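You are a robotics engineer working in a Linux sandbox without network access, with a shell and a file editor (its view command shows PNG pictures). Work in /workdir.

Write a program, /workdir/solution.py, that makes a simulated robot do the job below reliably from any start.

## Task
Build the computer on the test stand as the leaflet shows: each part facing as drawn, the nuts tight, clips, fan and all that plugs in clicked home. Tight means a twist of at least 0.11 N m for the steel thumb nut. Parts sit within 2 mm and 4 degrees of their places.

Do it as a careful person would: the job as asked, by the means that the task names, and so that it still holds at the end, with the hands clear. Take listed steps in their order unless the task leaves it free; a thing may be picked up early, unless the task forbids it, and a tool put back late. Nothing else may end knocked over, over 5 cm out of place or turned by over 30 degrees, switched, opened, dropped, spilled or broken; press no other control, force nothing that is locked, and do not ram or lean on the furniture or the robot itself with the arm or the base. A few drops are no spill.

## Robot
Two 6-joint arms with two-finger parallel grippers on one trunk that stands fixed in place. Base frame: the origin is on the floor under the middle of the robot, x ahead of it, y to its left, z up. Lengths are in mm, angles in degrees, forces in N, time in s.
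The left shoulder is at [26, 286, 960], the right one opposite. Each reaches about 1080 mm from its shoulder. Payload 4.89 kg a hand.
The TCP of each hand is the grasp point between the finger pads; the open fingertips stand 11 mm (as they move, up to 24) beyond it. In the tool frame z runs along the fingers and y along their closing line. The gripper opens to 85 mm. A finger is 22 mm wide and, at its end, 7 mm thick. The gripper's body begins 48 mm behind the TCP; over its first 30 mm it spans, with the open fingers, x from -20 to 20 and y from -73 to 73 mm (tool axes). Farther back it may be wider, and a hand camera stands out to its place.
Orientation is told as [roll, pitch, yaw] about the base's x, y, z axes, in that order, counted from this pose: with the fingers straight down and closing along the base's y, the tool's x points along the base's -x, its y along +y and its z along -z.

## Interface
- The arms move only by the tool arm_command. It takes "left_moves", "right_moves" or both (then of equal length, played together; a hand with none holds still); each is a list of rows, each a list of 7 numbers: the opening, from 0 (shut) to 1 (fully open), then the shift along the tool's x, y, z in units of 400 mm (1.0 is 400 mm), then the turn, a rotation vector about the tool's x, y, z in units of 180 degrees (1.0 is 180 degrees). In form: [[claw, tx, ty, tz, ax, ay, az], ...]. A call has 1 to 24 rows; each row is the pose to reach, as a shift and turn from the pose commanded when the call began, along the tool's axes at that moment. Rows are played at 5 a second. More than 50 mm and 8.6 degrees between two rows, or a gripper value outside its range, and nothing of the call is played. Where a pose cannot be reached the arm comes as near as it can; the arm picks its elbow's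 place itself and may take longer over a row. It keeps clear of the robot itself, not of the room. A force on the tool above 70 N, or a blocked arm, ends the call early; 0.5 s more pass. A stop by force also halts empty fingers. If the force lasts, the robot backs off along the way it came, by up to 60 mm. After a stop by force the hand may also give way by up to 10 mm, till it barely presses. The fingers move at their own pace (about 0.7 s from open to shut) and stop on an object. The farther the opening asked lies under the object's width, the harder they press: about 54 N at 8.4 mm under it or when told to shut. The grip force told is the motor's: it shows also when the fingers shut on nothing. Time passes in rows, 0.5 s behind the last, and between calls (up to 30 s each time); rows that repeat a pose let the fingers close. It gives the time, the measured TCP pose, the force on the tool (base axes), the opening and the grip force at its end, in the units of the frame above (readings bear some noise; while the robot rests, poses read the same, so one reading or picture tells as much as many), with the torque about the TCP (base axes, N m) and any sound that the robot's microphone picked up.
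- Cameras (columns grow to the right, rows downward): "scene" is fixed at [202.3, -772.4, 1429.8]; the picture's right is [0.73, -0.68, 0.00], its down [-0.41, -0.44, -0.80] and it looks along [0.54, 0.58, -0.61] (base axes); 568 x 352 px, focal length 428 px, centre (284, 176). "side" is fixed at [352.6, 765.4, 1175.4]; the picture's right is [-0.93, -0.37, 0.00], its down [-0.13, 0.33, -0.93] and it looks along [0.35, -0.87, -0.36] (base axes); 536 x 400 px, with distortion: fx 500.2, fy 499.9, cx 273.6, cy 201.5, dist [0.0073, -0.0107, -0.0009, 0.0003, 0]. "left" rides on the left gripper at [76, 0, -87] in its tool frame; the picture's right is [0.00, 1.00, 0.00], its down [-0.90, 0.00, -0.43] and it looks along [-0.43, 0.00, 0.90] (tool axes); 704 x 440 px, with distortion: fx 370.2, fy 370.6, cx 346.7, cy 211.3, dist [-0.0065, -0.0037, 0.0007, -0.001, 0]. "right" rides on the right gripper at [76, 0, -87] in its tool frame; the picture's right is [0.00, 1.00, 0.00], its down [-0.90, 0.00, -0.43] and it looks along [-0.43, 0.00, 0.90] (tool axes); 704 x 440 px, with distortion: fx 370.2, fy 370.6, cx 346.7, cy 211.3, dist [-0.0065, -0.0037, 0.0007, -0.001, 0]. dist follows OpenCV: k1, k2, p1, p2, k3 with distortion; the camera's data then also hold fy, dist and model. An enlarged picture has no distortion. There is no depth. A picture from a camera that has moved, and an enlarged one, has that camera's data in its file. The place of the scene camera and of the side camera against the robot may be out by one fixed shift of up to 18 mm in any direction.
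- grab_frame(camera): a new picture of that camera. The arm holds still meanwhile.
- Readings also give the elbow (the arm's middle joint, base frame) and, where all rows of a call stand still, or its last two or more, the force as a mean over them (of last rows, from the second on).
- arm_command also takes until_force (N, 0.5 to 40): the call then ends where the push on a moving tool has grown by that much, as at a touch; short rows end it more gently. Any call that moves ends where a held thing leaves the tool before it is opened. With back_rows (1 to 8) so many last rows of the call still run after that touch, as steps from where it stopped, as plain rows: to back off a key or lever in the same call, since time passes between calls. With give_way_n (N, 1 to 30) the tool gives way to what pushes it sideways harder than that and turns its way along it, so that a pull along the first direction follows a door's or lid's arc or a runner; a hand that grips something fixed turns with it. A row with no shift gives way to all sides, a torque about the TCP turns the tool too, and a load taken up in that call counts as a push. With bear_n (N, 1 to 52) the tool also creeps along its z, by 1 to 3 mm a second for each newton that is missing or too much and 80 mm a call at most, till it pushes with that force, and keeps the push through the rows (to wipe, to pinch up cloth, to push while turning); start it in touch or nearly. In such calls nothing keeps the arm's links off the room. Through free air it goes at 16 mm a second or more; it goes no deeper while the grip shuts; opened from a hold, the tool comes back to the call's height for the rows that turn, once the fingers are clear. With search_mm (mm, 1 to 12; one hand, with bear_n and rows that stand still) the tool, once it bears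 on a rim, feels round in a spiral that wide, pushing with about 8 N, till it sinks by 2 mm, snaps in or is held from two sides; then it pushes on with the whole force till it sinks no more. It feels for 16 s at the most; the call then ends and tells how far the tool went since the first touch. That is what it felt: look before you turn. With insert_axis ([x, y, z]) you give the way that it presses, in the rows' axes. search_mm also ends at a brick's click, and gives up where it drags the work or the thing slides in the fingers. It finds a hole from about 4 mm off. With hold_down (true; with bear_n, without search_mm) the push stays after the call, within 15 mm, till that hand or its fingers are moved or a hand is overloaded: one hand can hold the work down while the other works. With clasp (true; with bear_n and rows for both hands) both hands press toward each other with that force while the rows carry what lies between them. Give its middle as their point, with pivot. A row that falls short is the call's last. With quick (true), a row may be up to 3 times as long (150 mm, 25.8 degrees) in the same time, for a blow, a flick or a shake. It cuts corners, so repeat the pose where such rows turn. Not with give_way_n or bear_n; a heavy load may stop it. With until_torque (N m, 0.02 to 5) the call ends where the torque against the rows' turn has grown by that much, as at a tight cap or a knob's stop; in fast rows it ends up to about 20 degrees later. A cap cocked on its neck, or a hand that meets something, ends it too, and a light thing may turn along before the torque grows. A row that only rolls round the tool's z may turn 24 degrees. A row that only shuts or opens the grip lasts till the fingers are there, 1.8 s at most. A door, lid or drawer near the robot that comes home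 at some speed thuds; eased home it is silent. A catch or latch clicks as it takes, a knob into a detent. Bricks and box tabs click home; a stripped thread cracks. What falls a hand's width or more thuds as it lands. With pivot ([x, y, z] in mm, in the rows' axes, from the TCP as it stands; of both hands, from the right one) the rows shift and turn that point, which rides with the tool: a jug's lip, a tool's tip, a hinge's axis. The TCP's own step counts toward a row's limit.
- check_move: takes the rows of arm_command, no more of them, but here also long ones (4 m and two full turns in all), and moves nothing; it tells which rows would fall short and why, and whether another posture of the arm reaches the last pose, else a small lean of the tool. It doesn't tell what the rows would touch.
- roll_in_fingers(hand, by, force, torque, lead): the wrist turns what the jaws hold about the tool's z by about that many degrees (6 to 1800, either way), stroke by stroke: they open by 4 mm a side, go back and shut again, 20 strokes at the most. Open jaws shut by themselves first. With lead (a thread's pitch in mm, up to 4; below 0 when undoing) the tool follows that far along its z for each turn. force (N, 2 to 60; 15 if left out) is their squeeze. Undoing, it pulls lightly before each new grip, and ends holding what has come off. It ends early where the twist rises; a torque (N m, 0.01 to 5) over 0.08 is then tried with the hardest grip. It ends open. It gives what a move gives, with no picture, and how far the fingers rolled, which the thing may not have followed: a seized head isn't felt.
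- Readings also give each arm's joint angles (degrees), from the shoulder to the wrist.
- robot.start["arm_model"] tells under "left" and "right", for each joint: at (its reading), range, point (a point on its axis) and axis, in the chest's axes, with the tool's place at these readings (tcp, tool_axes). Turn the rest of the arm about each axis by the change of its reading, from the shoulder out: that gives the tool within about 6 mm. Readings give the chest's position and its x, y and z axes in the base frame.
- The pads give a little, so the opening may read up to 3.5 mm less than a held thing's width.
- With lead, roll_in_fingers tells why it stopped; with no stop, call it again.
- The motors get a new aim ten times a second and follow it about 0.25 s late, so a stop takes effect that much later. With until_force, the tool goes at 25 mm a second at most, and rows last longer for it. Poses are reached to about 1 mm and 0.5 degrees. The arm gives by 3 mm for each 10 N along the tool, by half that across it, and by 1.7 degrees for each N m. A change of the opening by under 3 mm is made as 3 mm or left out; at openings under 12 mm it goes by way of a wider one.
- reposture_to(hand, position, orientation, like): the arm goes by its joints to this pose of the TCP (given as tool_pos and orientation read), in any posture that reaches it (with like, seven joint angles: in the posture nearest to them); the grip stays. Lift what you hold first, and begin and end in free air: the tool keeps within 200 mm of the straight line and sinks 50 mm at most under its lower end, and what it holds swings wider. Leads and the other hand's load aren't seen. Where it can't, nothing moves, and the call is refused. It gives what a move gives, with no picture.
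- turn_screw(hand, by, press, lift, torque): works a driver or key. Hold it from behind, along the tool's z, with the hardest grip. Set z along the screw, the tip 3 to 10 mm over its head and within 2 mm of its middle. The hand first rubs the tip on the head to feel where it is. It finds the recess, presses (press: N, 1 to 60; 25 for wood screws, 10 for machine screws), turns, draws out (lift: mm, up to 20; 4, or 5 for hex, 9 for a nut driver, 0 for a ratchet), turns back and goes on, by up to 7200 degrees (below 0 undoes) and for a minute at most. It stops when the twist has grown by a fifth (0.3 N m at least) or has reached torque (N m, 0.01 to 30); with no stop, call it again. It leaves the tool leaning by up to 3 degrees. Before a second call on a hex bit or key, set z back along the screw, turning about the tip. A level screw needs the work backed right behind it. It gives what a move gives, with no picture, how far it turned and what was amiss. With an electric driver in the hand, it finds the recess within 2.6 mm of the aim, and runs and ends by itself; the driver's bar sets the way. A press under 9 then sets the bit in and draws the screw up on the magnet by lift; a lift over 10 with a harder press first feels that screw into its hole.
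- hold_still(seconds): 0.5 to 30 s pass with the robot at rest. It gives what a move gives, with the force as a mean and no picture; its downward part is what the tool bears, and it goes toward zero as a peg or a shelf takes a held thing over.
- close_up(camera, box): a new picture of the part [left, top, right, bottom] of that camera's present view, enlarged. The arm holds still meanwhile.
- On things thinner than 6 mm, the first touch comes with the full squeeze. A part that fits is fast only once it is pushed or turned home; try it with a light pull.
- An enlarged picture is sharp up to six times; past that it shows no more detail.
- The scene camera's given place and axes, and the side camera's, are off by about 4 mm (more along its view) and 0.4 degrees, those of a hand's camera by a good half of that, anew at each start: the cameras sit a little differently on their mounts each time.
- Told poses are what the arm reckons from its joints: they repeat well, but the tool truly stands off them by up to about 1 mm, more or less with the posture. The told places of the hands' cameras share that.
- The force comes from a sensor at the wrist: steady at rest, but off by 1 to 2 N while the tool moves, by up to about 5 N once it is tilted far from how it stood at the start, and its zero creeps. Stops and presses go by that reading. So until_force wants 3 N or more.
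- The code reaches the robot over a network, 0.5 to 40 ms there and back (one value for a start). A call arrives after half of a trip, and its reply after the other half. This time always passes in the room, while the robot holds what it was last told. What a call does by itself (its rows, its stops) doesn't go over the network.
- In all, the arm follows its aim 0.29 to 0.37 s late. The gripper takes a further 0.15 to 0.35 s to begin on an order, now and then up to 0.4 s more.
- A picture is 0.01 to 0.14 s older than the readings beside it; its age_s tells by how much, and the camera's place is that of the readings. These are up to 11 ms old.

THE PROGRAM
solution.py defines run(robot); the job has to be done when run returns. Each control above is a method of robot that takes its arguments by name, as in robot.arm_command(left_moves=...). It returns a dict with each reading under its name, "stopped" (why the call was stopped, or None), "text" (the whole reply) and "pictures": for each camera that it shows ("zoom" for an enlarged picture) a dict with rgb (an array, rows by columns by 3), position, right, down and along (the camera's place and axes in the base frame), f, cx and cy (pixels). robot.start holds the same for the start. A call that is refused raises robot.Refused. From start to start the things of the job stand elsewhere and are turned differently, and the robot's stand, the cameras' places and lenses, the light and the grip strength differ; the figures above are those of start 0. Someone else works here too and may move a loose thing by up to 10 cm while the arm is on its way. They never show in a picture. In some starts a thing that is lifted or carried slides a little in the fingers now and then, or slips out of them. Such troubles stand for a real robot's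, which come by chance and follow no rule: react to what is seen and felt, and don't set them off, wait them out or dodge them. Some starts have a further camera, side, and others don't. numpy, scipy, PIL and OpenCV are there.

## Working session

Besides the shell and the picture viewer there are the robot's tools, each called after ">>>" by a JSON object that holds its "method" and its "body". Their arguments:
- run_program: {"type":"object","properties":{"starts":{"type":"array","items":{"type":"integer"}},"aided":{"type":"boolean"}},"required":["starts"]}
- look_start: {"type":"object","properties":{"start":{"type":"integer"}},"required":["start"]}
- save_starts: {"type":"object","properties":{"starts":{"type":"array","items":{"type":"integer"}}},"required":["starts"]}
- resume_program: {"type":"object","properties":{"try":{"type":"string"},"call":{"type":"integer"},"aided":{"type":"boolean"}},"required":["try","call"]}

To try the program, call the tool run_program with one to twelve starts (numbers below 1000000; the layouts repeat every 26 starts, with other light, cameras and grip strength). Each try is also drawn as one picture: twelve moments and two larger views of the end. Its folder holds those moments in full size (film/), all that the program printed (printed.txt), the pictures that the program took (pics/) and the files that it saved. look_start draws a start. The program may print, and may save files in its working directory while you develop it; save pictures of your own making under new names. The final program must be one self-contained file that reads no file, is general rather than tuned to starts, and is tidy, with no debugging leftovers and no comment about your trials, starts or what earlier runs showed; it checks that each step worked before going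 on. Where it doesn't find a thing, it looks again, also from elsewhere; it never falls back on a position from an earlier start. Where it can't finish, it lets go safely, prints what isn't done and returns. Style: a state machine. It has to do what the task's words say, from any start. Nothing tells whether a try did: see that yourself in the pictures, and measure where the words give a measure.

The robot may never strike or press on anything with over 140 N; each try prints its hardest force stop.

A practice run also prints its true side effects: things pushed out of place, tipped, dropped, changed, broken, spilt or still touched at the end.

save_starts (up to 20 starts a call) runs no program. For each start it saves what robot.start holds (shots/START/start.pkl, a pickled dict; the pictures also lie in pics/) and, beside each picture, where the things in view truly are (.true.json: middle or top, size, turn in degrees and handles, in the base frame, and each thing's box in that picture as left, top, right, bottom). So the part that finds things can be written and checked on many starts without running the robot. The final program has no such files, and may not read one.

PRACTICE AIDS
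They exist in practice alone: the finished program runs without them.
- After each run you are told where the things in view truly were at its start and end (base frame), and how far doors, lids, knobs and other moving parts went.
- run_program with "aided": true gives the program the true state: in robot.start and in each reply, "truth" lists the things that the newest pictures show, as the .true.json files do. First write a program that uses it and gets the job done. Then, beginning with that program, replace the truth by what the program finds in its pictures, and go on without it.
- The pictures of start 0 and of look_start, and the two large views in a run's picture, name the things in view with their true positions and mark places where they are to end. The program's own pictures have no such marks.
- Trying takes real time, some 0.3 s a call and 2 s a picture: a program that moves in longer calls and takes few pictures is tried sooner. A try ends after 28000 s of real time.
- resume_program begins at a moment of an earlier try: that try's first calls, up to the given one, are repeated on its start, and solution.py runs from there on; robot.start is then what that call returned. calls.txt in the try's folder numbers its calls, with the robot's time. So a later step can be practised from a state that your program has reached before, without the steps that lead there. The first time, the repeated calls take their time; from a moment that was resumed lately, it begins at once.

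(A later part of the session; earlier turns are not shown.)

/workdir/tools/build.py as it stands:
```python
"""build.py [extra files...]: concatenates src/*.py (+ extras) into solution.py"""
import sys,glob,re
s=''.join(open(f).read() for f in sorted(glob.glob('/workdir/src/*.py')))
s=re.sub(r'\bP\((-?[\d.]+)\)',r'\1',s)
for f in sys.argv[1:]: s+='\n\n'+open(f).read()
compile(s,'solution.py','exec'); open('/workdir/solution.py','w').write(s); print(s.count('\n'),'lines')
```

```bash
cd /workdir; tools/lg 049_start56 760 985 170 | grep -v "CHOOSE\|grips True" | head -150
```

```text
[761]   pregrasp [-0.   1.  -1.5] open 51.5
[763]   feel {'until_force': 6} False [-0.2 -0.6 -0.2] F [-0.2  0.1 -0.6]
[765] INSERT processor step 5 t=1842 cpu=91 r5/t10/w38 in part [ 0.  -1.3 23.1][180.  10. -90.]
[770]   register [-0.5  0.3  0.9] [-0.   0.2  0.1]
[770]   register [-0.4  0.2 -0.5] [ 0.2  0.1 -0. ]
[770]   held 2 0.80 change in tool [ 0.2  0.1 -0.5] [ 2.9 -0.9 -0.6]
[772]   feel {'until_force': 4.0} True [ 0.4 -0.   6.2] F [-0.3  0.   1.9]
[773]      at [-0.  -0.2  2. ] [-0.4  0.2 -0.1] F [-0.5 -1.6  9.1] 
[774]      at [-0.  -0.1  1.9] [-0.5 -0.  -0. ] F [ 0.4 -0.3 15.3] 
[776]      seek [-0.2 -1.6  2. ] [-0.1  0.3 -0. ] F [-1.7  4.4  9.8] 
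[778]      seek [-0.2  1.1  2.2] [-0.5  0.3 -0.3] F [-1.9 -7.4  8.7] 
[780]      seek [1.1 0.5 2.1] [-0.3  0.5 -0.2] F [-0.6  0.   1.3] STOPPED
[782]      seek [-1.9 -0.1  2.4] [ 0.1 -0.4 -0.4] F [5.1 1.3 7.1] 
[784]      seek [ 1.  -1.1  2.2] [-0.1  0.1 -0.2] F [-6.6  2.   8. ] 
[786]      seek [-1.2  1.6  2.3] [-0.2 -0.3 -0.3] F [ 1.3 -4.4  8.7] 
[788]      seek [1.1 1.5 2.1] [-0.3  0.1 -0.4] F [-0.8 -0.8  2.7] STOPPED
[790]      seek [-1.7 -1.3  2.3] [ 0.1 -0.2 -0. ] F [2.5 3.2 7.5] 
[790]   seek False
[791] >> insert: the processor stands 2.2 mm over its seat
[792]   way_over NONE 0.0s
[792] PUT_DOWN processor step 5 t=1892 cpu=92 r41/t10/w38 in part [ 1.3 -0.7 22.7][177.    9.1 -90.6]
[794]   feel {'until_force': 4.0} True [0.1 0.2 6.4] F [-0.3 -0.2  1. ]
[797] LOCATE processor step 5 t=1902 cpu=92 
[801]   relocate processor True 0.84 [  -2.7 -142.3    0.1][-2.2  0.2 32.3] moved [-0.1  0.4 -3.7] err 
[801]   way_to_seat r18/t8/w33 in part [ 0.   0.9 26.9][180.  10. -90.] 0.0s
[801] PICK processor step 5 t=1910 cpu=92 
[803]   pregrasp [ 0.1  0.3 -0.3] open 47.1
[806]   feel {'until_force': 6} False [ 0.6 -0.2 -0.1] F [-0.8  0.5  0.8]
[808] INSERT processor step 5 t=1922 cpu=93 r3/t10/w33 in part [ 0.   0.9 26.9][180.  10. -90.]
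[813]   register [-0.8  0.6  1. ] [-0.   0.1  0.1]
[813]   register [-0.5  0.5 -0.5] [ 0.2  0.1 -0. ]
[813]   held 2 0.77 change in tool [1.4 0.1 0.2] [ 0.1 -2.8  0.3]
[815] STOP stopped in row 4 (right hand): the held thing left the tool; the commanded pose is now the measured one
[815]   feel {'until_force': 4.0} True [0.2 0.2 7. ] F [-1.7 -1.   3.8]
[816]      at [-0.2 -0.1  2.7] [ 0.2 -0.  -0.1] F [-2.3 -1.5  9.9] 
[817]      at [-0.1 -0.1  2.5] [-0.  -0.  -0.1] F [-1.1 -0.5 15.4] 
[819]      seek [-0.  -1.7  2.5] [ 0.2  0.1 -0.1] F [-0.7  3.9  9.4] 
[821]      seek [0.3 1.6 2.6] [-0.4  0.1 -0.1] F [-0.9 -5.2  9.2] 
[823]      seek [2.2 0.7 2.3] [-0.   0.4 -0. ] F [-5.5 -0.1  9.9] 
[825]      seek [-2.8 -0.   2.5] [-0.1 -0.2 -0.1] F [ 3.1 -0.4  8.3] 
[827]      seek [ 1.3 -1.3  2.6] [0.1 0.4 0. ] F [-4.   2.9  9.3] 
[829]      seek [-1.6  1.4  2.5] [-0.3 -0.1 -0.1] F [ 2.1 -3.6  9. ] 
[831]      seek [1.7 1.9 2.5] [-0.3  0.3 -0. ] F [-4.3 -3.5  9.9] 
[833]      seek [-2.1 -1.1  2.6] [ 0.2 -0.  -0.1] F [1.3 2.6 8.4] 
[833]   seek False
[834] >> insert: the processor stands 2.8 mm over its seat
[835] STOP stopped in row 4 (right hand): the held thing left the tool; the commanded pose is now the measured one
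[835] >> recover: the right arm was stopped: stopped in row 4 (right hand): the held thing left the tool; the commanded pose is now the measured one
[836] SEARCH  step 5 t=1971 cpu=93 
[841]   discovered [('processor', 0.54, [-23, 48, 28])] missing []
[841] LOCATE processor step 5 t=1981 cpu=100 
[845]   relocate processor True 0.66 [-22.5  49.   24.8][ 0.1 -0.5 -0.1] moved [ 0.9 -0.2 -0.9] err 
[845] CHECK processor step 5 t=1995 cpu=101 
[849]   register [-0.6  0.7  0.9] [0.1 0.2 0. ]
[849]   register [-0.9 -0.8  1. ] [-0.3 -0.1 -0. ]
[849]   seat error [0.6 0.1 0.6]
[849] >> processor fitted
[849] LOCATE storage stick step 6 t=2004 cpu=101 
[853]   relocate storage stick True 0.52 [ 216.9 -164.1   -1.1][ 9.1  1.7 12.1] moved [-3.4  0.5 -2.7] err 
[853]   way_to_seat r12/t9/w22 in part [-2.5 -0.  30.6][180.   0.   0.] 0.4s
[853] PICK storage stick step 6 t=2013 cpu=104 
[855]   pregrasp [ 1.   1.9 -0.3] open 36.1
[857]   feel {'until_force': 6} False [-0.4 -0.2  0. ] F [-0.4 -0.5  0.8]
[858] STOP stopped in row 2 (right hand): the force on the tool passed its limit at 70 N (the readings are from after the stop); the commanded pose is now the measured on
[858] >> pick: the right arm was stopped: stopped in row 2 (right hand): the force on the tool passed its limit at 70 N (the readings are from after the stop); the comman
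[860] LOCATE storage stick step 6 t=2030 cpu=104 
[864]   relocate storage stick True 0.69 [ 213.6 -140.9   -2.1][0.6 3.5 5.9] moved [23.9  3.3 -1. ] err 
[864]   way_to_seat NONE 0.0s
[864]   way_to_nudge NONE 2.0s
[864]   way_aside NONE 2.3s
[864] >> locate: no hand gets at the storage stick
[864] LOCATE storage stick step 6 t=2039 cpu=109 
[868]   relocate storage stick False 0.69 [ 213.6 -140.9   -2.1][0.6 3.5 5.9] moved [0. 0. 0.] err 
[868] SEARCH  step 6 t=2051 cpu=111 
[872]   discovered [('storage stick', 0.49, [213, -141, 17])] missing []
[872] LOCATE storage stick step 6 t=2060 cpu=122 
[876]   relocate storage stick True 0.51 [ 213.9 -141.8   -0.5][-0.9  1.2  5. ] moved [ -0.3  -1.1 -12.8] err 
[876]   way_to_seat NONE 0.1s
[876]   way_aside r13/t1/w80 in part [ 0.  -5.  16.6][180.  -0. -90.] 0.1s
[876] PICK storage stick step 6 t=2077 cpu=125 
[878]   pregrasp [ 0.4 -0.  -0.3] open 85.0
[880]   feel {'until_force': 6} False [-0.3 -0.8  0.2] F [-0.5 -0.3  0.7]
[882]   way_over NONE 0.1s
[882] PUT_DOWN storage stick step 6 t=2091 cpu=126 r23/t1/w80 in part [ 0.  -5.  16.6][180.  -0. -90.]
[884]   feel {'until_force': 4.0} True [-0.4  0.   7.1] F [-0.6 -0.6  1. ]
[887] LOCATE storage stick step 6 t=2103 cpu=126 
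[891]   relocate storage stick True 0.87 [ 182.1 -200.4   -0.7][-0.1 -0.1 89.5] moved [ 0.6 -0.1 -1.7] err 
[891]   way_to_seat r10/t10/w22 in part [ 4.3  0.  29.2][180. -10. 180.] 0.0s
[891] PICK storage stick step 6 t=2111 cpu=126 
[893]   pregrasp [ 0.  -0.5 -1.1] open 36.1
[897]   feel {'until_force': 6} False [ 0.1 -0.1  0.2] F [-0.7 -0.6 -0.1]
[899] INSERT storage stick step 6 t=2126 cpu=126 r3/t10/w22 in part [ 4.3  0.  29.2][180. -10. 180.]
[906]   register [0.4 0.3 1.2] [0.2 0.1 0. ]
[906]   register [-0.3 -0.4  0.4] [-0.   0.2 -0.1]
[906]   held 2 0.82 change in tool [ 1.   0.  -0.4] [-0.2  0.6  0.2]
[909]   feel {'until_force': 4.0} True [ 0.8 -0.   5.2] F [-0.7  0.1  1.2]
[910]      at [ 0.5 -0.1  1. ] [-0.3 -0.1  0.1] F [ 0.2 -0.4  8. ] 
[911]      at [ 0.1 -0.1  1. ] [-0.2 -0.1  0.1] F [-0.1 -0.3 13.1] 
[912] TXT heard: snap
[912]      at [ 0.4 -0.2 -0.1] [-0.3 -0.1  0.1] F [-0.9 -2.1 20. ] 
[915] CHECK storage stick step 6 t=2160 cpu=127 
[916]   register [0.3 0.3 1.1] [0.2 0.1 0. ]
[916]   seat error [ 0.4 -1.1  0.5]
[916] >> storage stick fitted
[916] LOCATE cooler step 7 t=2160 cpu=127 
[920]   relocate cooler True 0.49 [ -30.8 -212.6    6.8][  1.1   6.1 128.1] moved [-1.4 -0.7  8.3] err 
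[920]   way_to_seat r7/t4/w58 in part [-1.8  0.  27.8][180.  10. 180.] 0.6s
[920] PICK cooler step 7 t=2168 cpu=130 
[922]   pregrasp [-0.6  0.3  0.4] open 72.1
[924]   feel {'until_force': 6} False [-0.  -0.3  0.4] F [-0.2  0.   0.9]
[926] INSERT cooler step 7 t=2181 cpu=130 r3/t10/w58 in part [-1.8  0.  27.8][180.  10. 180.]
[933]   register [-0.6 -0.4  1.1] [-0.1 -0.  -0. ]
[933]   register [-0.4 -0.3  0.3] [-0.   0.  -0.1]
[933]   held 2 0.41 change in tool [ 0.9 -0.3  0.1] [ 0.3  0.5 -0.2]
[936] >> insert: the right arm does not settle
[937] INSERT cooler step 7 t=2204 cpu=131 r3/t11/w58 in part [-1.2  0.2 28.1][179.6  10.5 179.8]
[944]   register [-1.  -0.4  0.9] [-0.1 -0.   0. ]
[944]   register [-0.2  0.5 -0.2] [ 0.1 -0.   0.1]
[944]   held 2 0.33 change in tool [3.1 0.4 3. ] [-0.9  6.7 -0.4]
[948]   feel {'until_force': 4.0} True [ 0.2 -2.8 22.7] F [-0.6  1.  -2.8]
[949]      at [-0.8 -2.4 12.6] [-1.1  0.2  0.2] F [-0.7 -4.8 -0.2] 
[950]      at [-0.8 -2.4  6.8] [-1.2  0.3  0.2] F [-1.  -4.8 -0.3] 
[951]      at [-0.5 -1.8  5.7] [-1.6  0.2  0.3] F [-5.3 -2.7  8.6] 
[952]      at [-0.8 -0.8  3.3] [-1.4  0.1  0.2] F [-2.7 -0.9 10.2] 
[953]      at [-0.8 -0.8  3.3] [-1.2  0.1  0.3] F [-4.  -1.3 13.8] 
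[955]      seek [-0.7 -0.8  3.3] [-1.2  0.4  0.3] F [-0.2  0.4  0. ] STOPPED
[957]      seek [-0.9 -1.2  3.6] [-0.7 -0.   0.3] F [-3.1  4.4  6.9] 
[959]      seek [-1.5 -1.1  3.5] [-0.8 -0.4  0.3] F [-0.2  0.5 -2. ] STOPPED
[961]      seek [-0.6 -1.5  3.3] [-0.9  0.7  0.2] F [-0.5  1.1 -0.2] STOPPED
[963]      seek [-1.2 -1.4  3.2] [-1.  -0.1 -0. ] F [0.  0.8 0.5] STOPPED
[965]      seek [-0.4 -1.5  3.2] [-0.9  0.7  0.4] F [-0.1  0.6 -0.1] STOPPED
[967]      seek [-1.4 -1.4  3.6] [-0.3 -0.3  0.2] F [5.2 2.4 6.8] 
[969]      seek [-0.4 -0.9  3. ] [-0.8  0.7  0.3] F [0.4 0.4 0.2] STOPPED
[969]   seek True
[970]      at [-0.7 -1.   3. ] [-0.6  0.3  0.2] F [-2.1 -2.2  9.1] 
[971]      at [-0.7 -1.   2.9] [-0.4  0.3  0.2] F [-3.7 -2.2 14.1] 
[972] >> insert: the cooler stands 2.9 mm over its seat
[973] INSERT cooler step 7 t=2269 cpu=131 r3/t17/w58 in part [-2.4  0.2 31.5][-179.6   17.2  179.4]
[980]   register [-0.7 -0.7  0.9] [-0.2 -0.1 -0. ]
[980]   register [-0.5 -0.  -0.1] [0.  0.2 0. ]
[980]   held 2 0.61 change in tool [-0.5  0.1  3.3] [ 0.4 -0.5  0.4]
[983]   feel {'until_force': 4.0} True [-0.5 -0.2 18.2] F [-1.3  0.6 -2.1]
[984]      at [-1.1 -0.1  9. ] [-0.4  0.3 -0. ] F [ 0.   0.3 -1.9] 
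[985]      at [-1.2 -0.1  3.2] [-0.4  0.3 -0. ] F [ 0.4  0.6 -2.5] 
```

```bash
cd /workdir && cat cfg.py && wc -l src/*.py && export OMP_NUM_THREADS=1 && python tools/build.py exp/wrap.py && wc solution.py && df -h /workdir | tail -1 && nproc && free -g && ls runs | tail -15
```

```text
stop_step=99
   136 src/a_geom.py
    76 src/b_kin.py
   140 src/c_solid.py
   236 src/d_models.py
   313 src/e_fit.py
    85 src/f_clear.py
   245 src/g_kinds.py
   244 src/h_detect.py
   323 src/i_scene.py
   184 src/j_arm.py
   105 src/k_travel.py
    31 src/l_calib.py
   403 src/m_plan.py
   162 src/n_crew.py
   351 src/o_hands.py
   295 src/p_job.py
  3329 total
3461 lines
  3461  21692 185912 solution.py
/dev/vda        252G  9.1G   73G  12% /
1
               total        used        free      shared  buff/cache   available
Mem:               3           0           3           0           0           3
Swap:              0           0           0
044_start5
045_start7
046_start7
047_start5
048_start42
049_start54
049_start56
049_start58
049_start59
049_start60
049_start61
049_start62
049_start63
049_start64
049_start65
```

```bash
cd /workdir && cat src/p_job.py
```

```text
# ----------------------------------------------------------------------------
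# The job, as a state machine.
# ----------------------------------------------------------------------------

MOST_SETBACKS = 24
MOST_INSERTIONS = 3

# Ever wider searches of the whole bench: the views' tilt and turn, and the shift of their places.
SEARCHES = [(22, 60, 50), (22, -60, -50), (38, 0, 75)]
# Pairs of views of the place where a thing was lost: their tilt, their turn to either side, and their range.
LOOKS = [(18, 70, 290), (36, 30, 230), (30, 125, 230)]


class State(enum.Enum):
    CALIBRATE = enum.auto()
    SURVEY = enum.auto()
    CHOOSE = enum.auto()
    SEARCH = enum.auto()
    LOCATE = enum.auto()
    NUDGE = enum.auto()
    PICK = enum.auto()
    CARRY = enum.auto()
    PASS_OVER = enum.auto()
    PUT_DOWN = enum.auto()
    INSERT = enum.auto()
    PRESS = enum.auto()
    TIGHTEN = enum.auto()
    CHECK = enum.auto()
    RECOVER = enum.auto()
    FINISH = enum.auto()
    DONE = enum.auto()


class Job:
    """Goes through the leaflet's steps.  Each state is the method of its name and gives the next state."""

    def __init__(self, robot):
        self.robot = robot
        self.arms = [Arm(robot, "left"), Arm(robot, "right")]
        self.crew = self.scene = None
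        self.step = 0
        self.thing = self.way = None
        self.hints = []
        self.aside = self.clicked = self.unseated = False
        self.setbacks = self.searches = self.insertions = self.presses = 0

    def run(self, state=State.CALIBRATE):
        while state is not State.DONE:
            try:
                state = getattr(self, state.name.lower())()
            except (Trouble, self.robot.Refused) as trouble:
                print(f"{state.name.lower()}: {trouble}")
                self.setbacks += 1
                state = State.DONE if state is State.FINISH else State.FINISH if self.setbacks > MOST_SETBACKS else State.RECOVER

    @property
    def kind(self):
        return STEPS[self.step][0]

    @property
    def base(self):
        """What the present step's part goes onto."""
        return self.scene.stand if self.kind is BOARD else self.scene.of_kind(BOARD)[0]

    @property
    def seat(self):
        return self.base.pose @ STEPS[self.step][1]

    @property
    def hint(self):
        """The next look that is due for a missing thing, as (kind, place, look)."""
        return next((hint for hint in self.hints if self.scene.missing(hint[0])), None)

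    def _hint_at(self, kind, place, looks):
        self.hints[:0] = [(kind, (*place[:2], self.scene.level + 6), look) for look in LOOKS[:looks]]

    def _found_again(self, thing):
        """Whether a close look confirms a thing; the longer the search, the less is asked.  Failed grasps raise doubts."""
        doubts = len(thing.failed_grasps) - 2
        spent = doubts >= 0 and thing.score < SURE + 0.03 * doubts
        return not spent and self.crew.locate(thing, CRISP - 0.06 * self.searches)

    def _lose(self, thing, fall=None):
        """Forget a thing that is not where it seemed to be, or that fell at some place, and look for it round there."""
        self.scene.things.remove(thing)
        if fall is None:
            self.scene.false_sightings.append((thing.kind, thing.centre))
            self._hint_at(thing.kind, thing.centre, len(LOOKS) if thing.score >= SURE else int(len(self.scene.false_sightings) < 5))
        else:
            self._hint_at(thing.kind, fall, len(LOOKS))
        self.thing = None
        return State.CHOOSE

    def _enters_seat(self, sideways, height, turn):
        """Whether the part stands in its seat so that a push may take it home."""
        return sideways < 2.5 and turn < 10 and height < self.kind.entry

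    def _unseat(self):
        """Take the part that failed in its seat for a loose thing again."""
        self.thing.seat, self.thing.exact, self.presses, self.unseated = None, False, 0, True
        raise Trouble(f"the {self.kind.name} is not in its seat")

    def calibrate(self):
        stand = look_for_stand(self.arms, vec(-40, -5, 30) + 12 * (self.setbacks % 3 - 1) * bool(self.setbacks))
        if stand is None:
            raise Trouble("the test stand is not in sight")
        self.scene = Scene(stand)
        crew = Crew(self.arms, self.scene)
        crew.calibrate_cameras()
        self.crew = crew
        return State.SURVEY

    def survey(self):
        middle = self.scene.stand.pose[:3, 3] + 10 * EZ
        sights = self.crew.survey(0, 0, 0) + self.crew.sweep([middle], 30, 0, 255)
        self.scene.discover(sights, [BOARD] + FIXTURES + PARTS[1:])
        self.scene.discover(sights, PARTS, True)
        self.scene.find_pedestal(sights)
        return State.CHOOSE

    def choose(self):
        """Pick the thing to deal with: all parts have to be known, and the seat free, before the mainboard covers the stand."""
        if self.step == len(STEPS) or self.setbacks > MOST_SETBACKS:
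            return State.FINISH
        loose = [thing for thing in self.scene.things if thing.loose]
        wanted = PARTS if self.kind is BOARD and self.searches < 2 else [self.kind]
        parts = [thing for thing in loose if thing.kind is self.kind]
        doubtful = [thing for thing in loose if thing.score < SURE and not thing.exact and thing.kind in wanted]
        if doubtful:
            self.thing = doubtful[0]
            return State.CHOOSE if self._found_again(self.thing) else self._lose(self.thing)
        if self.hint or not parts or (wanted is PARTS and any(self.scene.missing(kind) for kind in PARTS)):
            return State.SEARCH
        part = min(parts, key=lambda thing: length(thing.centre - self.seat[:3, 3])
                   + 200 * (len(thing.failed_grasps) + thing.stuck + (thing.score < SURE)))
        low, high = self.kind.shape.low - 14, self.kind.shape.high + 14
        floor = self.base.pose[2, 3] - self.seat[2, 3]
        room = Boxes.at([((low[0], high[0]), (low[1], high[1]), (floor + 1, high[2] + 40))], self.seat)
        self.thing = (self.scene.loose_in(room, part) + [part])[0]
        self.aside = self.thing is not part
        return State.LOCATE

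    def search(self):
        """Look for missing things: round the last hint, else over the whole bench from ever new sides."""
        lost = None
        if self.hint:
            lost, place, (tilt, turn, range_mm) = self.hints.pop(self.hints.index(self.hint))
            sights = [sight for side in (turn, -turn) for sight in self.crew.sweep([vec(*place)], tilt, side, range_mm)]
        elif self.searches < len(SEARCHES):
            sights = self.crew.survey(*SEARCHES[self.searches])
            self.searches += 1
            self.scene.false_sightings.clear()
        else:
            print(f"no {self.kind.name} was found")
            return State.FINISH
        self.scene.discover(sights, FIXTURES + PARTS, True, lost)
        return State.CHOOSE

    def locate(self):
        """Find the chosen thing exactly, and a way to take it up; what lies on it or too near goes aside first."""
        thing, planner = self.thing, self.crew.planner
        planner.pressed = self.setbacks >= 8
        if not self._found_again(thing):
            self.setbacks += thing.score >= SURE
            return self._lose(thing)
        lies_in_seat = thing.kind is self.kind and self._enters_seat(*self.kind.offset(thing.pose, self.seat))
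        if lies_in_seat and not (self.unseated or self.kind.clicks or self.kind is NUT):
            thing.pose = thing.seat = self.seat
            self.way, self.clicked = None, False
            return State.CHECK
        cover = self.scene.lying_on(thing)
        if not cover:
            self.way = None if self.aside else planner.way_to_turn(thing) or planner.way_to_seat(thing, self.seat)
            self.way = self.way or planner.way_aside(thing)
            if self.way:
                return State.PICK if self.way.grasp else State.NUDGE
            thing.stuck = True
        self.setbacks += 1
        self.thing, self.aside = cover or self.scene.nearest_loose(thing), True
        if not self.thing or self.setbacks > MOST_SETBACKS:
            raise Trouble(f"no hand gets at the {thing.kind.name}")
        return State.LOCATE

    def nudge(self):
        self.setbacks += 1
        self.crew.nudge(self.way, self.thing)
        self.scene.unstick()
        return State.CHOOSE

    def pick(self):
        self.crew.pick(self.way)
        self.insertions, self.unseated, self.hints = 0, False, []
        return State.CARRY

    def carry(self):
        """Decide where the held thing goes: into its seat, to the other hand, or down on the bench."""
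        arm, planner = self.crew.holder, self.crew.planner
        if self.aside or self.insertions >= MOST_INSERTIONS:
            self.way = planner.way_down(arm, arm.grasp, self.thing.pose, None if self.aside else self.seat)
        else:
            self.way = planner.way_on(arm, self.seat)
        if not self.way:
            raise Trouble(f"there is no free spot for the {self.thing.kind.name}")
        return State.INSERT if self.way.seats else State.PUT_DOWN if self.way.arm is arm else State.PASS_OVER

    def pass_over(self):
        self.insertions += 1
        self.crew.pass_over(self.way)
        self.insertions -= 1
        return State.CARRY

    def put_down(self):
        self.crew.put_down(self.way)
        self.setbacks += not self.aside
        self.scene.unstick()
        return State.CHOOSE

    def insert(self):
        self.insertions += 1
        if self.kind is BOARD:
            self._hint_at(REST, self.thing.centre, 1)
        self.clicked = self.crew.insert(self.way, self.base)
        self.thing.pose = self.thing.seat = self.seat
        return State.TIGHTEN if self.kind is NUT else State.CHECK

    def press(self):
        self.presses += 1
        self.clicked = self.crew.press(self.thing, self.base)
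        self.way = None
        return State.CHECK

    def tighten(self):
        self.presses += 1
        self.way = self.crew.tighten(self.thing, self.base)
        self.clicked = True
        return State.CHECK

    def check(self):
        """See that the part sits in its seat, from where the hand is and, in doubt, from two sides."""
        needs_click = (self.kind.clicks or self.kind is NUT) and not self.clicked
        for arm in (self.way.arm, None) if self.way else (None,):
            sideways, height, turn = self.crew.seat_error(self.thing, self.base, arm)
            home = sideways < 1.6 and height < (2.5 if self.clicked and self.kind.clicks else 1.2) and turn < 3
            if home:
                break
        if home and (not needs_click or (self.presses >= 2 and height < 0.5 and self.kind is not NUT)):
            print(f"{self.kind.name} fitted")
            self.step += 1
            self.thing = None
            self.setbacks = self.searches = self.presses = 0
            self.scene.unstick()
            self.scene.false_sightings.clear()
            return State.CHOOSE
        latched_askew = self.kind.clicks and self.clicked and height < 1
        if self._enters_seat(sideways, height, turn) and not latched_askew and self.presses < (6 if self.kind is NUT else 3):
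            return State.TIGHTEN if self.kind is NUT else State.PRESS
        return self._unseat()

    def recover(self):
        """Get the hands clear and find out what they hold."""
        if not self.crew:
            return State.CALIBRATE
        for arm in sorted(self.arms, key=lambda arm: bool(arm.grasp)):
            arm.aim = arm.pose
            if arm.grasp:
                arm.draw_back(EZ, 10 + arm.grasp.thing.kind.entry)
            elif arm.asked < FULL_OPENING:
                arm.let_go(min(max(arm.asked, arm.opening + 6), FULL_OPENING))
        arm = self.crew.holder
        if arm and self.crew.still_holds(arm):
            return State.CARRY
        if arm:
            place, arm.grasp = apply(arm.held_pose, self.thing.kind.shape.centre), None
            return self._lose(self.thing, place)
        if self.thing and self.thing.seat is not None:
            self.way, self.clicked = None, self.clicked and self.kind is not NUT
            return State.CHECK
        return State.CHOOSE if len(self.scene.things) > 2 else State.SURVEY

    def finish(self):
        """Lay down what is still held, take the hands clear and tell what is not done."""
        if self.step < len(STEPS):
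            print("not done: " + ", ".join(kind.name for kind, _ in STEPS[self.step:]))
        arm = self.crew and self.crew.holder
        if arm:
            self.crew.lay_off(arm)
        for arm in self.arms if self.crew else ():
            self.crew.park(arm)
        return State.DONE


def run(robot):
    Job(robot).run()
```

```bash
cd /workdir && cat src/o_hands.py
```

```text
# ----------------------------------------------------------------------------
# Handling: picking up, laying down, passing over, fitting, pressing and tightening.
# ----------------------------------------------------------------------------

TOUCH, DRAG, WIGGLE = 4.0, 7.0, 1.3
THREAD_START = 4.3
THREAD_TURN = 2150.0
NUT_OPENING = NUT_WIDTH + 5
SNUG, TIGHT = 0.12, 0.2
FIRM_PUSHES, ROCKING_PUSHES, HARD_PUSHES = (22, 30, 37, 43, 48), (45, 51), (54, 58, 62)
FINGERTIP_PUSHES = (15, 27, 38, 47, 54, 60, 65)


class Push:
    """A hand that bears down on a point of a part, on its way to a goal."""

    def __init__(self, arm, goal, point):
        self.arm, self.goal, self.point = arm, goal, point
        self.snaps, self.centre = arm.snaps, vec(0, 0, 0)

    @property
    def clicked(self):
        return self.arm.snaps > self.snaps

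    @property
    def height(self):
        return self.arm.pose[2, 3] - self.goal[2, 3]

    def _aim(self, force):
        offset = self.centre + self.height * EZ
        return self.arm.bearing(shifted(self.goal, offset), self.point + offset, -force * EZ)

    def _hold(self, aims):
        if self.arm.play(aims) and not self.clicked:
            raise Trouble("the push was stopped")

    def bear(self, forces, low, wiggle=0.0):
        """Push with growing forces, each for as long as the part sinks, till a click or till it is low enough."""
        ring = wiggle * direction(np.arange(0, 360, 45))
        for force in forces:
            before = np.inf
            while low < self.height < before - 1.2 and not self.clicked:
                before, aim = self.height, self._aim(force)
                self._hold([aim, *shifted(aim, ring[:8 * bool(wiggle)]), aim, aim])

    def rock(self, forces, axis, low):
        """Push with growing forces while tipping the part to and fro about an axis, till a click or till it is low enough."""
        for force, angle in itertools.product(forces, (3, -3, 0)):
            if self.height > low and not self.clicked:
                self._hold([turned(self._aim(force), axis, angle, self.point + 5 * EZ)] * 3)

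    def seek(self, headings):
        """Slide the part outward along headings, under a light push, till it sinks.  Tells whether it is in a hole."""
        start, held = self.height, 0
        for angle in headings:
            aim = self._aim(7)
            self.arm.follow([aim] * 2)
            self.arm.play(shifted(aim, direction(angle) * vec(1, 2, 3, 4, 4)[:, None]), until_force=8)
            place = (self.arm.pose[:3, 3] - self.goal[:3, 3]) * (1, 1, 0)
            if self.height < start - 0.9 or self.clicked:
                self.centre = place
                return True
            held += length(place - self.centre) < 1.6
            if held == 4:
                return True
        return False

    def ease(self):
        self.arm.follow([self._aim(0.5)] * 2)


class Twist:
    """A hand that turns a nut on its stud.  The arm gives to the nut in each grip, which shows better where the stud is."""

    def __init__(self, arm, tool, centre):
        self.arm, self.tool, self.centre, self.seen = arm, tool, centre, centre
        self.step = 22.5 if angle_between(tool[:3, 2], -EZ) < 0.1 else 7.5

    def _arc(self, start, end, step):
        angles = np.linspace(start, end, math.ceil(abs(end - start) / step) + 1)
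        return [turned(self.tool, EZ, -angle, self.centre) for angle in angles]

    def _follow_the_nut(self):
        closing = self.arm.pose[:3, 1] * (1, 1, 0)
        offset = self.centre + 0.7 * closing * ((self.arm.pose[:3, 3] - self.centre) @ closing) - self.seen
        centre = self.seen + offset * min(1.0, 1.5 / max(length(offset), 0.1))
        self.tool, self.centre = shifted(self.tool, centre - self.centre), centre

    def stroke(self, angle, firmly):
        """Go back, grip and turn.  Tells whether the nut withstood; one that does may also push light fingers aside."""
        arm = self.arm
        back = [arm.aim] + self._arc((heading(self.tool[:3, 1]) - heading(arm.aim[:3, 1]) + 45) % 360 - 45, 0, self.step)
        arm.follow(back + [self.tool] * 3, [NUT_OPENING] * (len(back) + 1) + [0 if firmly else NUT_WIDTH - 3.5] * 2)
        if not arm.grips(NUT_WIDTH - 1):
            raise Trouble("the nut is not on its stud")
        self._follow_the_nut()
        if max(distance(arm.pose, arm.aim)) > 2:
            arm.aim = arm.pose
        arc = self._arc(0, angle, 3 if firmly else self.step)
        stop = arm.play(arc, until_torque=TIGHT if firmly else SNUG) or ""
        pushed_aside = "left the tool" in stop or min(distance(arm.pose, np.array(arc))[0]) > 2.5
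        if not pushed_aside:
            self._follow_the_nut()
        return "torque" in stop or (pushed_aside and not firmly)


class Crew(Lookout):
    """Handles the parts.  Each skill checks its outcome and raises Trouble where that is wrong."""

    @property
    def holder(self):
        return next((arm for arm in self.arms if arm.grasp), None)

    def widest(self, tool, grasp, margins=(14, 10, 7)):
        """The widest useful opening for which there is room round a grasp and on the way to it."""
        tools = backed(tool, vec(0, 8, 18, 30)[:, None])
        obstacles = Boxes.joined([self.scene.obstacles([grasp.thing]), Boxes.at(grasp.thing.kind.shape.hull, tool @ grasp.hold)])
        openings = np.minimum(grasp.width + vec(*margins), FULL_OPENING)
        roomy = (opening for opening in openings if Boxes.at(finger_spans(opening), tools, 0).gaps(obstacles, 1)[0] > 0.8
                 and Boxes.at(body_spans(opening), tools, 0).gaps(self.scene.obstacles([grasp.thing]), 3)[0] > 2)
        return next(roomy, min(grasp.width + 4.5, FULL_OPENING))

    def _close_in(self, arm, tool, grasp, deeper=0.0):
        """Feel the way from before a thing to its grasp, or a little deeper, and shut the fingers; they draw back if that fails."""
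        opening = arm.asked
        arm.settle(backed(tool, APPROACH - 10))
        short = 0.0
        if arm.feel(shifted(tool, -deeper * EZ), 6):
            short = (tool[:3, 3] - arm.pose[:3, 3]) @ tool[:3, 2]
            arm.follow([backed(arm.pose, 0.8)] * 2)
        if short < 2.5:
            arm.set_opening(0)
            if arm.grips(grasp.width, grasp.exact):
                return
        arm.let_go(opening)
        raise Trouble("the fingers met something on their way" if short >= 2.5 else "the fingers did not shut on the part as planned")

    def pick(self, way):
        arm, grasp, thing = way.arm, way.grasp, way.grasp.thing
        kind, placed = thing.kind, way.tool @ grasp.hold
        trust, deeper = 0.7 ** len(thing.failed_grasps), min(1.3 * len(thing.failed_grasps), 2.6)
        thing.failed_grasps.append(way.tool)
        self.travel(arm, backed(way.tool, APPROACH), self.widest(way.tool, grasp))
        views, others = [arm.look(thing.centre, kind.shape.radius + 14)], self.scene.occluders(kind, placed, thing)
        fit = fit_shape(kind.shape, placed, views, 2.5, (placed, stiffness(0.8, 0.8)), others)
        if fit.count > 25 and judge(kind, fit.pose, views, others) < 0.45 * trust * min(thing.score, 0.8):
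            raise Trouble(f"the {kind.name} is no longer where it was")
        self._close_in(arm, fit.pose @ inverse(grasp.hold), grasp, deeper)
        arm.grasp, thing.held, thing.pose = grasp, True, fit.pose
        arm.draw_back(EZ, LIFT)
        if not arm.grips(grasp.width, grasp.exact):
            raise Trouble(f"the {kind.name} did not come along")
        thing.failed_grasps.pop()

    def nudge(self, way, thing):
        """Set shut fingertips down behind a thing or on it, and move it over what it lies on."""
        arm, ahead = way.arm, unit(way.shift)
        thing.failed_grasps.append(way.tool)
        self.travel(arm, backed(way.tool, 25), 0)
        arm.settle(backed(way.tool, 22))
        if arm.feel(backed(way.tool, -6 if way.on_top else -0.5), TOUCH, 3):
            tips = apply(arm.pose, fingertip_reach(0) * EZ)
            arm.follow([arm.bearing(arm.pose, tips, -DRAG * EZ) if way.on_top else shifted(arm.pose, EZ)] * 2)
        start = arm.pose[:3, 3]
        arm.feel(shifted(arm.aim, way.shift), 12 + DRAG * way.on_top)
        thing.pose, thing.exact = shifted(thing.pose, max((arm.pose[:3, 3] - start) @ ahead - 4, 0) * ahead), False
        arm.draw_back(EZ if way.on_top else -ahead, 4)
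        arm.draw_back(-arm.aim[:3, 2], 25)

    def still_holds(self, arm):
        """Whether a hand has its thing; the opening tells, but for thin things, which have to be seen."""
        grasp, kind = arm.grasp, arm.grasp.thing.kind
        if arm.opening > 1.5 or grasp.width > 5:
            return arm.opening > 1.5
        views = [arm.look(apply(arm.held_pose, kind.shape.centre), kind.shape.radius + 10)]
        return self._fit_held(arm.pose, grasp, views, ())[0] > POSSIBLE

    def put_down(self, way):
        arm, thing = way.arm, way.grasp.thing
        self.travel(arm, shifted(way.tool, 18 * EZ))
        if arm.feel(shifted(way.tool, -8 * EZ), TOUCH):
            arm.follow([shifted(arm.pose, 0.7 * EZ)] * 2)
        thing.failed_grasps = []
        arm.let_go(self.widest(arm.pose, way.grasp))

    def lay_off(self, arm):
        """Get rid of a held thing: on a free spot, or else gently on whatever is under it."""
        try:
            way = self.planner.way_down(arm, arm.grasp, arm.grasp.thing.pose)
            if way:
                self.put_down(way)
        finally:
            if arm.grasp:
                arm.feel(shifted(arm.aim, (self.scene.level - arm.aim[2, 3]) * EZ), TOUCH)
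                arm.let_go(min(arm.opening + 12, FULL_OPENING))

    @staticmethod
    def _fit_held(tool, grasp, views, others):
        """Fit a held thing to views, nearby first and then as if it had slid.  Gives (score, pose)."""
        kind, start = grasp.thing.kind, tool @ grasp.hold
        results = []
        for reach, shift, turn in ((3, (1.5, 0.5, 1.5), (1.5, 3, 1.5)), (10, (6, 0.7, 6), (3, 12, 3))):
            placed = fit_shape(kind.shape, start, views, reach, (start, stiffness(shift, turn, tool)), others, budget=350).pose
            results.append((judge(kind, placed, views, others) * (0.93 if results else 1), placed))
            if results[0][0] > 0.7:
                break
        return max(results, key=lambda result: result[0])

    def pass_over(self, way):
        """Bring a held thing to a meeting place, where the other hand takes it."""
        taker, giver, thing = way.arm, self.other(way.arm), way.grasp.thing
        shape, giving = thing.kind.shape, giver.grasp
        self.travel(giver, way.tool @ way.grasp.hold @ inverse(giving.hold))
        self.travel(taker, backed(way.tool, APPROACH + 10), self.widest(way.tool, way.grasp))
        views = [arm.look(apply(giver.held_pose, shape.centre), shape.radius + 14) for arm in (taker, giver)]
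        views[0].blockers += giver.hand()
        score, placed = self._fit_held(giver.pose, giving, views, ())
        if score < POSSIBLE:
            raise Trouble(f"the {thing.kind.name} is not in the hand as it should be")
        shift, turn = distance(placed, giver.held_pose)
        giving.hold = inverse(giver.pose) @ placed
        if shift > 5 or turn > 7:
            raise Trouble(f"the {thing.kind.name} has slid in the fingers")
        placed = fit_shape(shape, placed, views[:1], 2, (placed, stiffness(0.8, 0.5))).pose
        self._close_in(taker, placed @ inverse(way.grasp.hold), way.grasp)
        giver.grasp, taker.grasp = None, way.grasp
        giver.let_go(self.widest(giver.pose, giving))
        if not taker.grips(way.grasp.width):
            raise Trouble(f"the {thing.kind.name} was lost between the hands")

    def _measure(self, arm, base, seat):
        """See a held part over its seat with both cameras and correct its hold.  Gives the seat as this arm reckons it."""
        grasp, kind, watcher = arm.grasp, arm.grasp.thing.kind, self.other(arm)
        point = (seat[:3, 3] + apply(arm.held_pose, kind.shape.centre)) / 2
        half = max(48, 0.9 * kind.shape.radius)
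        views = [arm.look(point, half)]
        held = [(kind.shape, arm.held_pose)]
        targets = np.vstack([apply(arm.held_pose, kind.shape.corners[::2] * 0.8), seat[:3, 3] + kind.entry * EZ])
        own_side, near_side = heading(views[0].position - point), heading(watcher.kinematics.base - point)
        sides = sorted((own_side + 90, own_side - 90), key=lambda side: abs(wrap(side - near_side)))
        for side in [near_side - 40, near_side + 40] if kind is BOARD else [near_side + np.clip(wrap(sides[0] - near_side), -50, 50)]:
            view = self.observe(watcher, point, half, (52, side, 200 + kind.shape.radius), targets)
            if view:
                view.blockers += arm.hand()
                views.append(view)
        self.park(watcher)
        corrections = [self.register(view, base, seat[:3, 3], held) for view in views]
        tool, others = corrections[0] @ arm.pose, self.scene.occluders(kind, arm.held_pose)
        score, placed = self._fit_held(tool, grasp, views, others)
        if score < POSSIBLE:
            raise Trouble(f"the {kind.name} is not in the hand as it should be")
        rivals = [(judge(kind, rival, views, others), rival) for rival in look_alikes(kind, placed)]
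        placed = max([(1.2 * score, placed)] + rivals, key=lambda result: result[0])[1]
        grasp.hold = inverse(tool) @ placed
        return inverse(corrections[0]) @ seat

    def insert(self, way, base):
        """Bring a held part into its seat and let it go.  Tells whether it clicked."""
        arm, grasp, kind = way.arm, way.grasp, way.grasp.thing.kind
        self.travel(arm, shifted(way.tool, (kind.entry + HOVER + 6) * EZ))
        expected, seat = grasp.hold, way.tool @ grasp.hold
        seat = self._measure(arm, base, seat)
        shift, turn = distance(expected, grasp.hold)
        if turn > 12 or ((shift > 2.5 or turn > 4) and not self.planner.way_in(arm, grasp, seat)):
            raise Trouble(f"the {kind.name} has slid in the fingers")
        if kind.turns == ROUND:
            seat = pose(seat[:3, 3], rot_between(arm.held_pose[:3, 2], seat[:3, 2]) @ arm.held_pose[:3, :3])
        goal = shifted(seat, THREAD_START * (kind is NUT) * EZ) @ inverse(grasp.hold)
        arm.settle(shifted(seat @ inverse(grasp.hold), (kind.entry + 3) * EZ))
        push, low = Push(arm, goal, seat[:3, 3]), -3 if kind.clicks else 0.7
        arm.feel(shifted(goal, -4 * EZ), TOUCH, 3)
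        push.bear((9, 14), low, WIGGLE)
        found = push.clicked or push.height < (2.6 if kind.clicks else 1.4)
        if not found and push.seek(heading(seat[:3, 0]) + vec(0, 180, 90, 270, 45, 225, 135, 315)):
            push.bear((9, 14, 20, 26) if kind is MEMORY else (9, 14), max(low, 5.0 * (kind is MEMORY)), WIGGLE)
            found = push.height < (6.7 if kind is MEMORY else 5.8 if kind.clicks else 2.2)
        if kind.clicks and (found or push.height < 5.4):
            low = max(push.height - 8, low)
            push.bear(FIRM_PUSHES, low)
            push.rock(ROCKING_PUSHES * (kind is MEMORY), seat[:3, 0], low)
            push.bear(HARD_PUSHES, low)
        if kind is NUT and found:
            push.bear((9,), -THREAD_START / 2)
        push.ease()
        if kind is NUT and push.height < -THREAD_START / 2:
            grasp.hold, grasp.thing.pose = (spun(NUT, placed, rot(EY, 180)) for placed in (grasp.hold, arm.held_pose))
            raise Trouble("the nut slides over the thread, so it is upside down")
        if not (found or push.clicked):
            raise Trouble(f"the {kind.name} stands {push.height:.1f} mm over its seat")
        arm.let_go(self.widest(arm.pose, grasp, (10, 7)))
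        return push.clicked

    def seat_error(self, thing, base, arm=None):
        """How a part stands off its seat: (sideways, height, turn); seen from where an arm is, or else from two sides."""
        kind, seat = thing.kind, thing.pose
        views = [arm.look(thing.centre, max(48, 0.9 * kind.shape.radius))] if arm else self.close_views(thing)
        for view in views:
            self.register(view, base, seat[:3, 3])
        others = self.scene.occluders(kind, seat, thing)
        prior = seat, stiffness((0.5, 0.5, 3) if arm else 3, (2, 2, 1.5) if arm else 5)
        placed = fit_shape(kind.shape, seat, views, 5, prior, others).pose
        return kind.offset(placed, seat) if judge(kind, placed, views, others) >= 0.3 else (np.inf, np.inf, np.inf)

    def _come_over(self, arm, tool, opening, thing, base):
        """Bring a hand over a fitted part.  Gives what has to be done to poses there for this arm's reckoning."""
        self.travel(arm, shifted(tool, 14 * EZ), opening)
        return inverse(self.register(arm.look(thing.centre, 55), base, thing.pose[:3, 3]))

    def press(self, thing, base):
        """Press a part home with shut fingertips.  Tells whether it clicked."""
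        way = self.planner.way_to_press(thing)
        if not way:
            raise Trouble(f"no fingertip gets at the {thing.kind.name}")
        arm = way.arm
        correction = self._come_over(arm, way.tool, 0, thing, base)
        goal = correction @ way.tool
        arm.settle(shifted(goal, 11 * EZ))
        push = Push(arm, goal, apply(correction @ thing.pose, EZ * thing.kind.shape.high[2]))
        if arm.feel(shifted(goal, -5 * EZ), TOUCH, 3):
            push.centre = (arm.pose[:3, 3] - goal[:3, 3]) * (1, 1, 0)
            push.bear(FINGERTIP_PUSHES if thing.kind.clicks else (10,), -3)
            push.ease()
        arm.draw_back(EZ, 20)
        return push.clicked

    def tighten(self, nut, base):
        """Turn a nut down its stud, stroke by stroke, until it withstands a firm twist.  Gives the way that did it."""
        cost, tool, stroke, arm = min(((*self.planner.strokes(arm, nut), arm) for arm in self.arms), key=lambda arc: arc[0])
        if not np.isfinite(cost):
            raise Trouble("no hand can turn the nut")
        centre = apply(self._come_over(arm, tool, NUT_OPENING, nut, base), nut.pose[:3, 3])
        tool = shifted(tool, centre - nut.pose[:3, 3])
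        twist = Twist(arm, tool, centre)
        arm.settle(shifted(tool, 14 * EZ))
        try:
            if arm.feel(tool, 6) and arm.pose[2, 3] > tool[2, 3] + 2.5:
                raise Trouble("the fingers met something beside the nut")
            total = withstood = 0
            while withstood < 3:
                firmly = withstood > 0 or total > 1.25 * THREAD_TURN
                angle = min(stroke, 60) if firmly else stroke
                withstood = withstood + 1 if twist.stroke(angle, firmly) else 0
                total += angle
                if total > 2.5 * THREAD_TURN:
                    raise Trouble("the nut does not get tight")
            return Way(cost, arm, tool, None)
        finally:
            arm.aim = arm.pose
            arm.let_go(NUT_OPENING)
```

```bash
cd /workdir && cat tools/lg; tools/lg 049_start63 812 850 230
```

```text
#!/bin/bash
awk -v a=$2 -v b=$3 '{n=substr($1,2)+0; if(n>=a&&n<=b)print}' /workdir/runs/$1/log.txt | grep -v "RECOVER\|CARRY\|  settle\|stops so far" | cut -c1-${4:-150}
[812]      at [-0.4 -0.8 -2.6] [ 0.1 -0.6 -0. ] F [ 1.9 -1.3 58.5] 
[815] CHECK memory module step 12 t=1913 cpu=47 
[816]   register [ 0.8  0.5 -0.4] [-0.   0.   0.2]
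[816]   seat error [0.2 5.3 1.3]
[820]   register [ 1.   0.5 -0.5] [-0.1  0.   0.2]
[820]   register [ 1.2  0.7 -1.2] [-0.  -0.   0.1]
[820]   seat error [0.5 4.2 1.7]
[820] PRESS memory module step 12 t=1920 cpu=48 
[820]   way_to_press r3/t0 shift None 0.0s
[822]   register [ 0.9  0.5 -0.6] [-0.  -0.   0.1]
[824]   feel {'until_force': 4.0} True [0.3 0.7 9.7] F [ 1.3 -1.2  1.5]
[825]      at [0.3 0.8 4.5] [-0.4  0.1 -0.2] F [-0.1 -1.5 16.5] 
[826]      at [0.2 0.2 4.4] [-0.4 -0.1 -0.2] F [ 0.  -1.8 28. ] 
[827]      at [ 0.  -0.8  4.1] [-0.5 -0.1 -0.2] F [-1.1 -4.  38.6] 
[828]      at [ 0.  -1.1  4. ] [-0.5 -0.3 -0.3] F [-0.5 -4.8 46.8] 
[829]      at [ 0.2 -2.   3.9] [-0.6 -0.1 -0.2] F [-2.5 -6.5 54. ] 
[830] STOP stopped in row 3 (right hand): the force on the tool passed its limit at 98 N (the readings are from after the stop); the commanded pose is now the measured one
[830] TXT heard: snap
[830]      at [ 0.2 -2.5 -0.4] [-0.5  0.1 -0.2] F [-1.3  1.1  5.4] STOPPED
[832] CHECK memory module step 12 t=1938 cpu=48 
[836]   register [ 1.   0.5 -0.5] [-0.1  0.   0.2]
[836]   register [ 1.   0.6 -0.9] [-0.1 -0.1  0.1]
[836]   seat error [ 0.3 -0.1  5.1]
[836] >> check: the memory module is not in its seat
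[836] CHOOSE memory module step 12 t=1944 cpu=48 
[836] LOCATE memory module step 12 t=1944 cpu=48 
[840]   relocate memory module True 0.84 [73.1 10.9 21.7][-0.1  5.2 -0.2] moved [-1.1 -1.5  0.6] err 
[840]   way_to_seat r11/t5/w6 in part [-0.   0.  50.7][180.  -0. -90.] 0.1s
[840] PICK memory module step 12 t=1952 cpu=49 
[842]   pregrasp [ 0.2 -0.3  0.2] open 20.4
[844]   feel {'until_force': 6} False [-0.1 -0.6  0.7] F [ 1.8 -1.3  0.4]
[845]   grips True 6.5 6.4
[846] TXT heard: pop
[846]   grips True 6.5 6.4
[846] INSERT memory module step 12 t=1964 cpu=49 r4/t0/w6 in part [-0.   0.  50.7][180.  -0. -90.]
```

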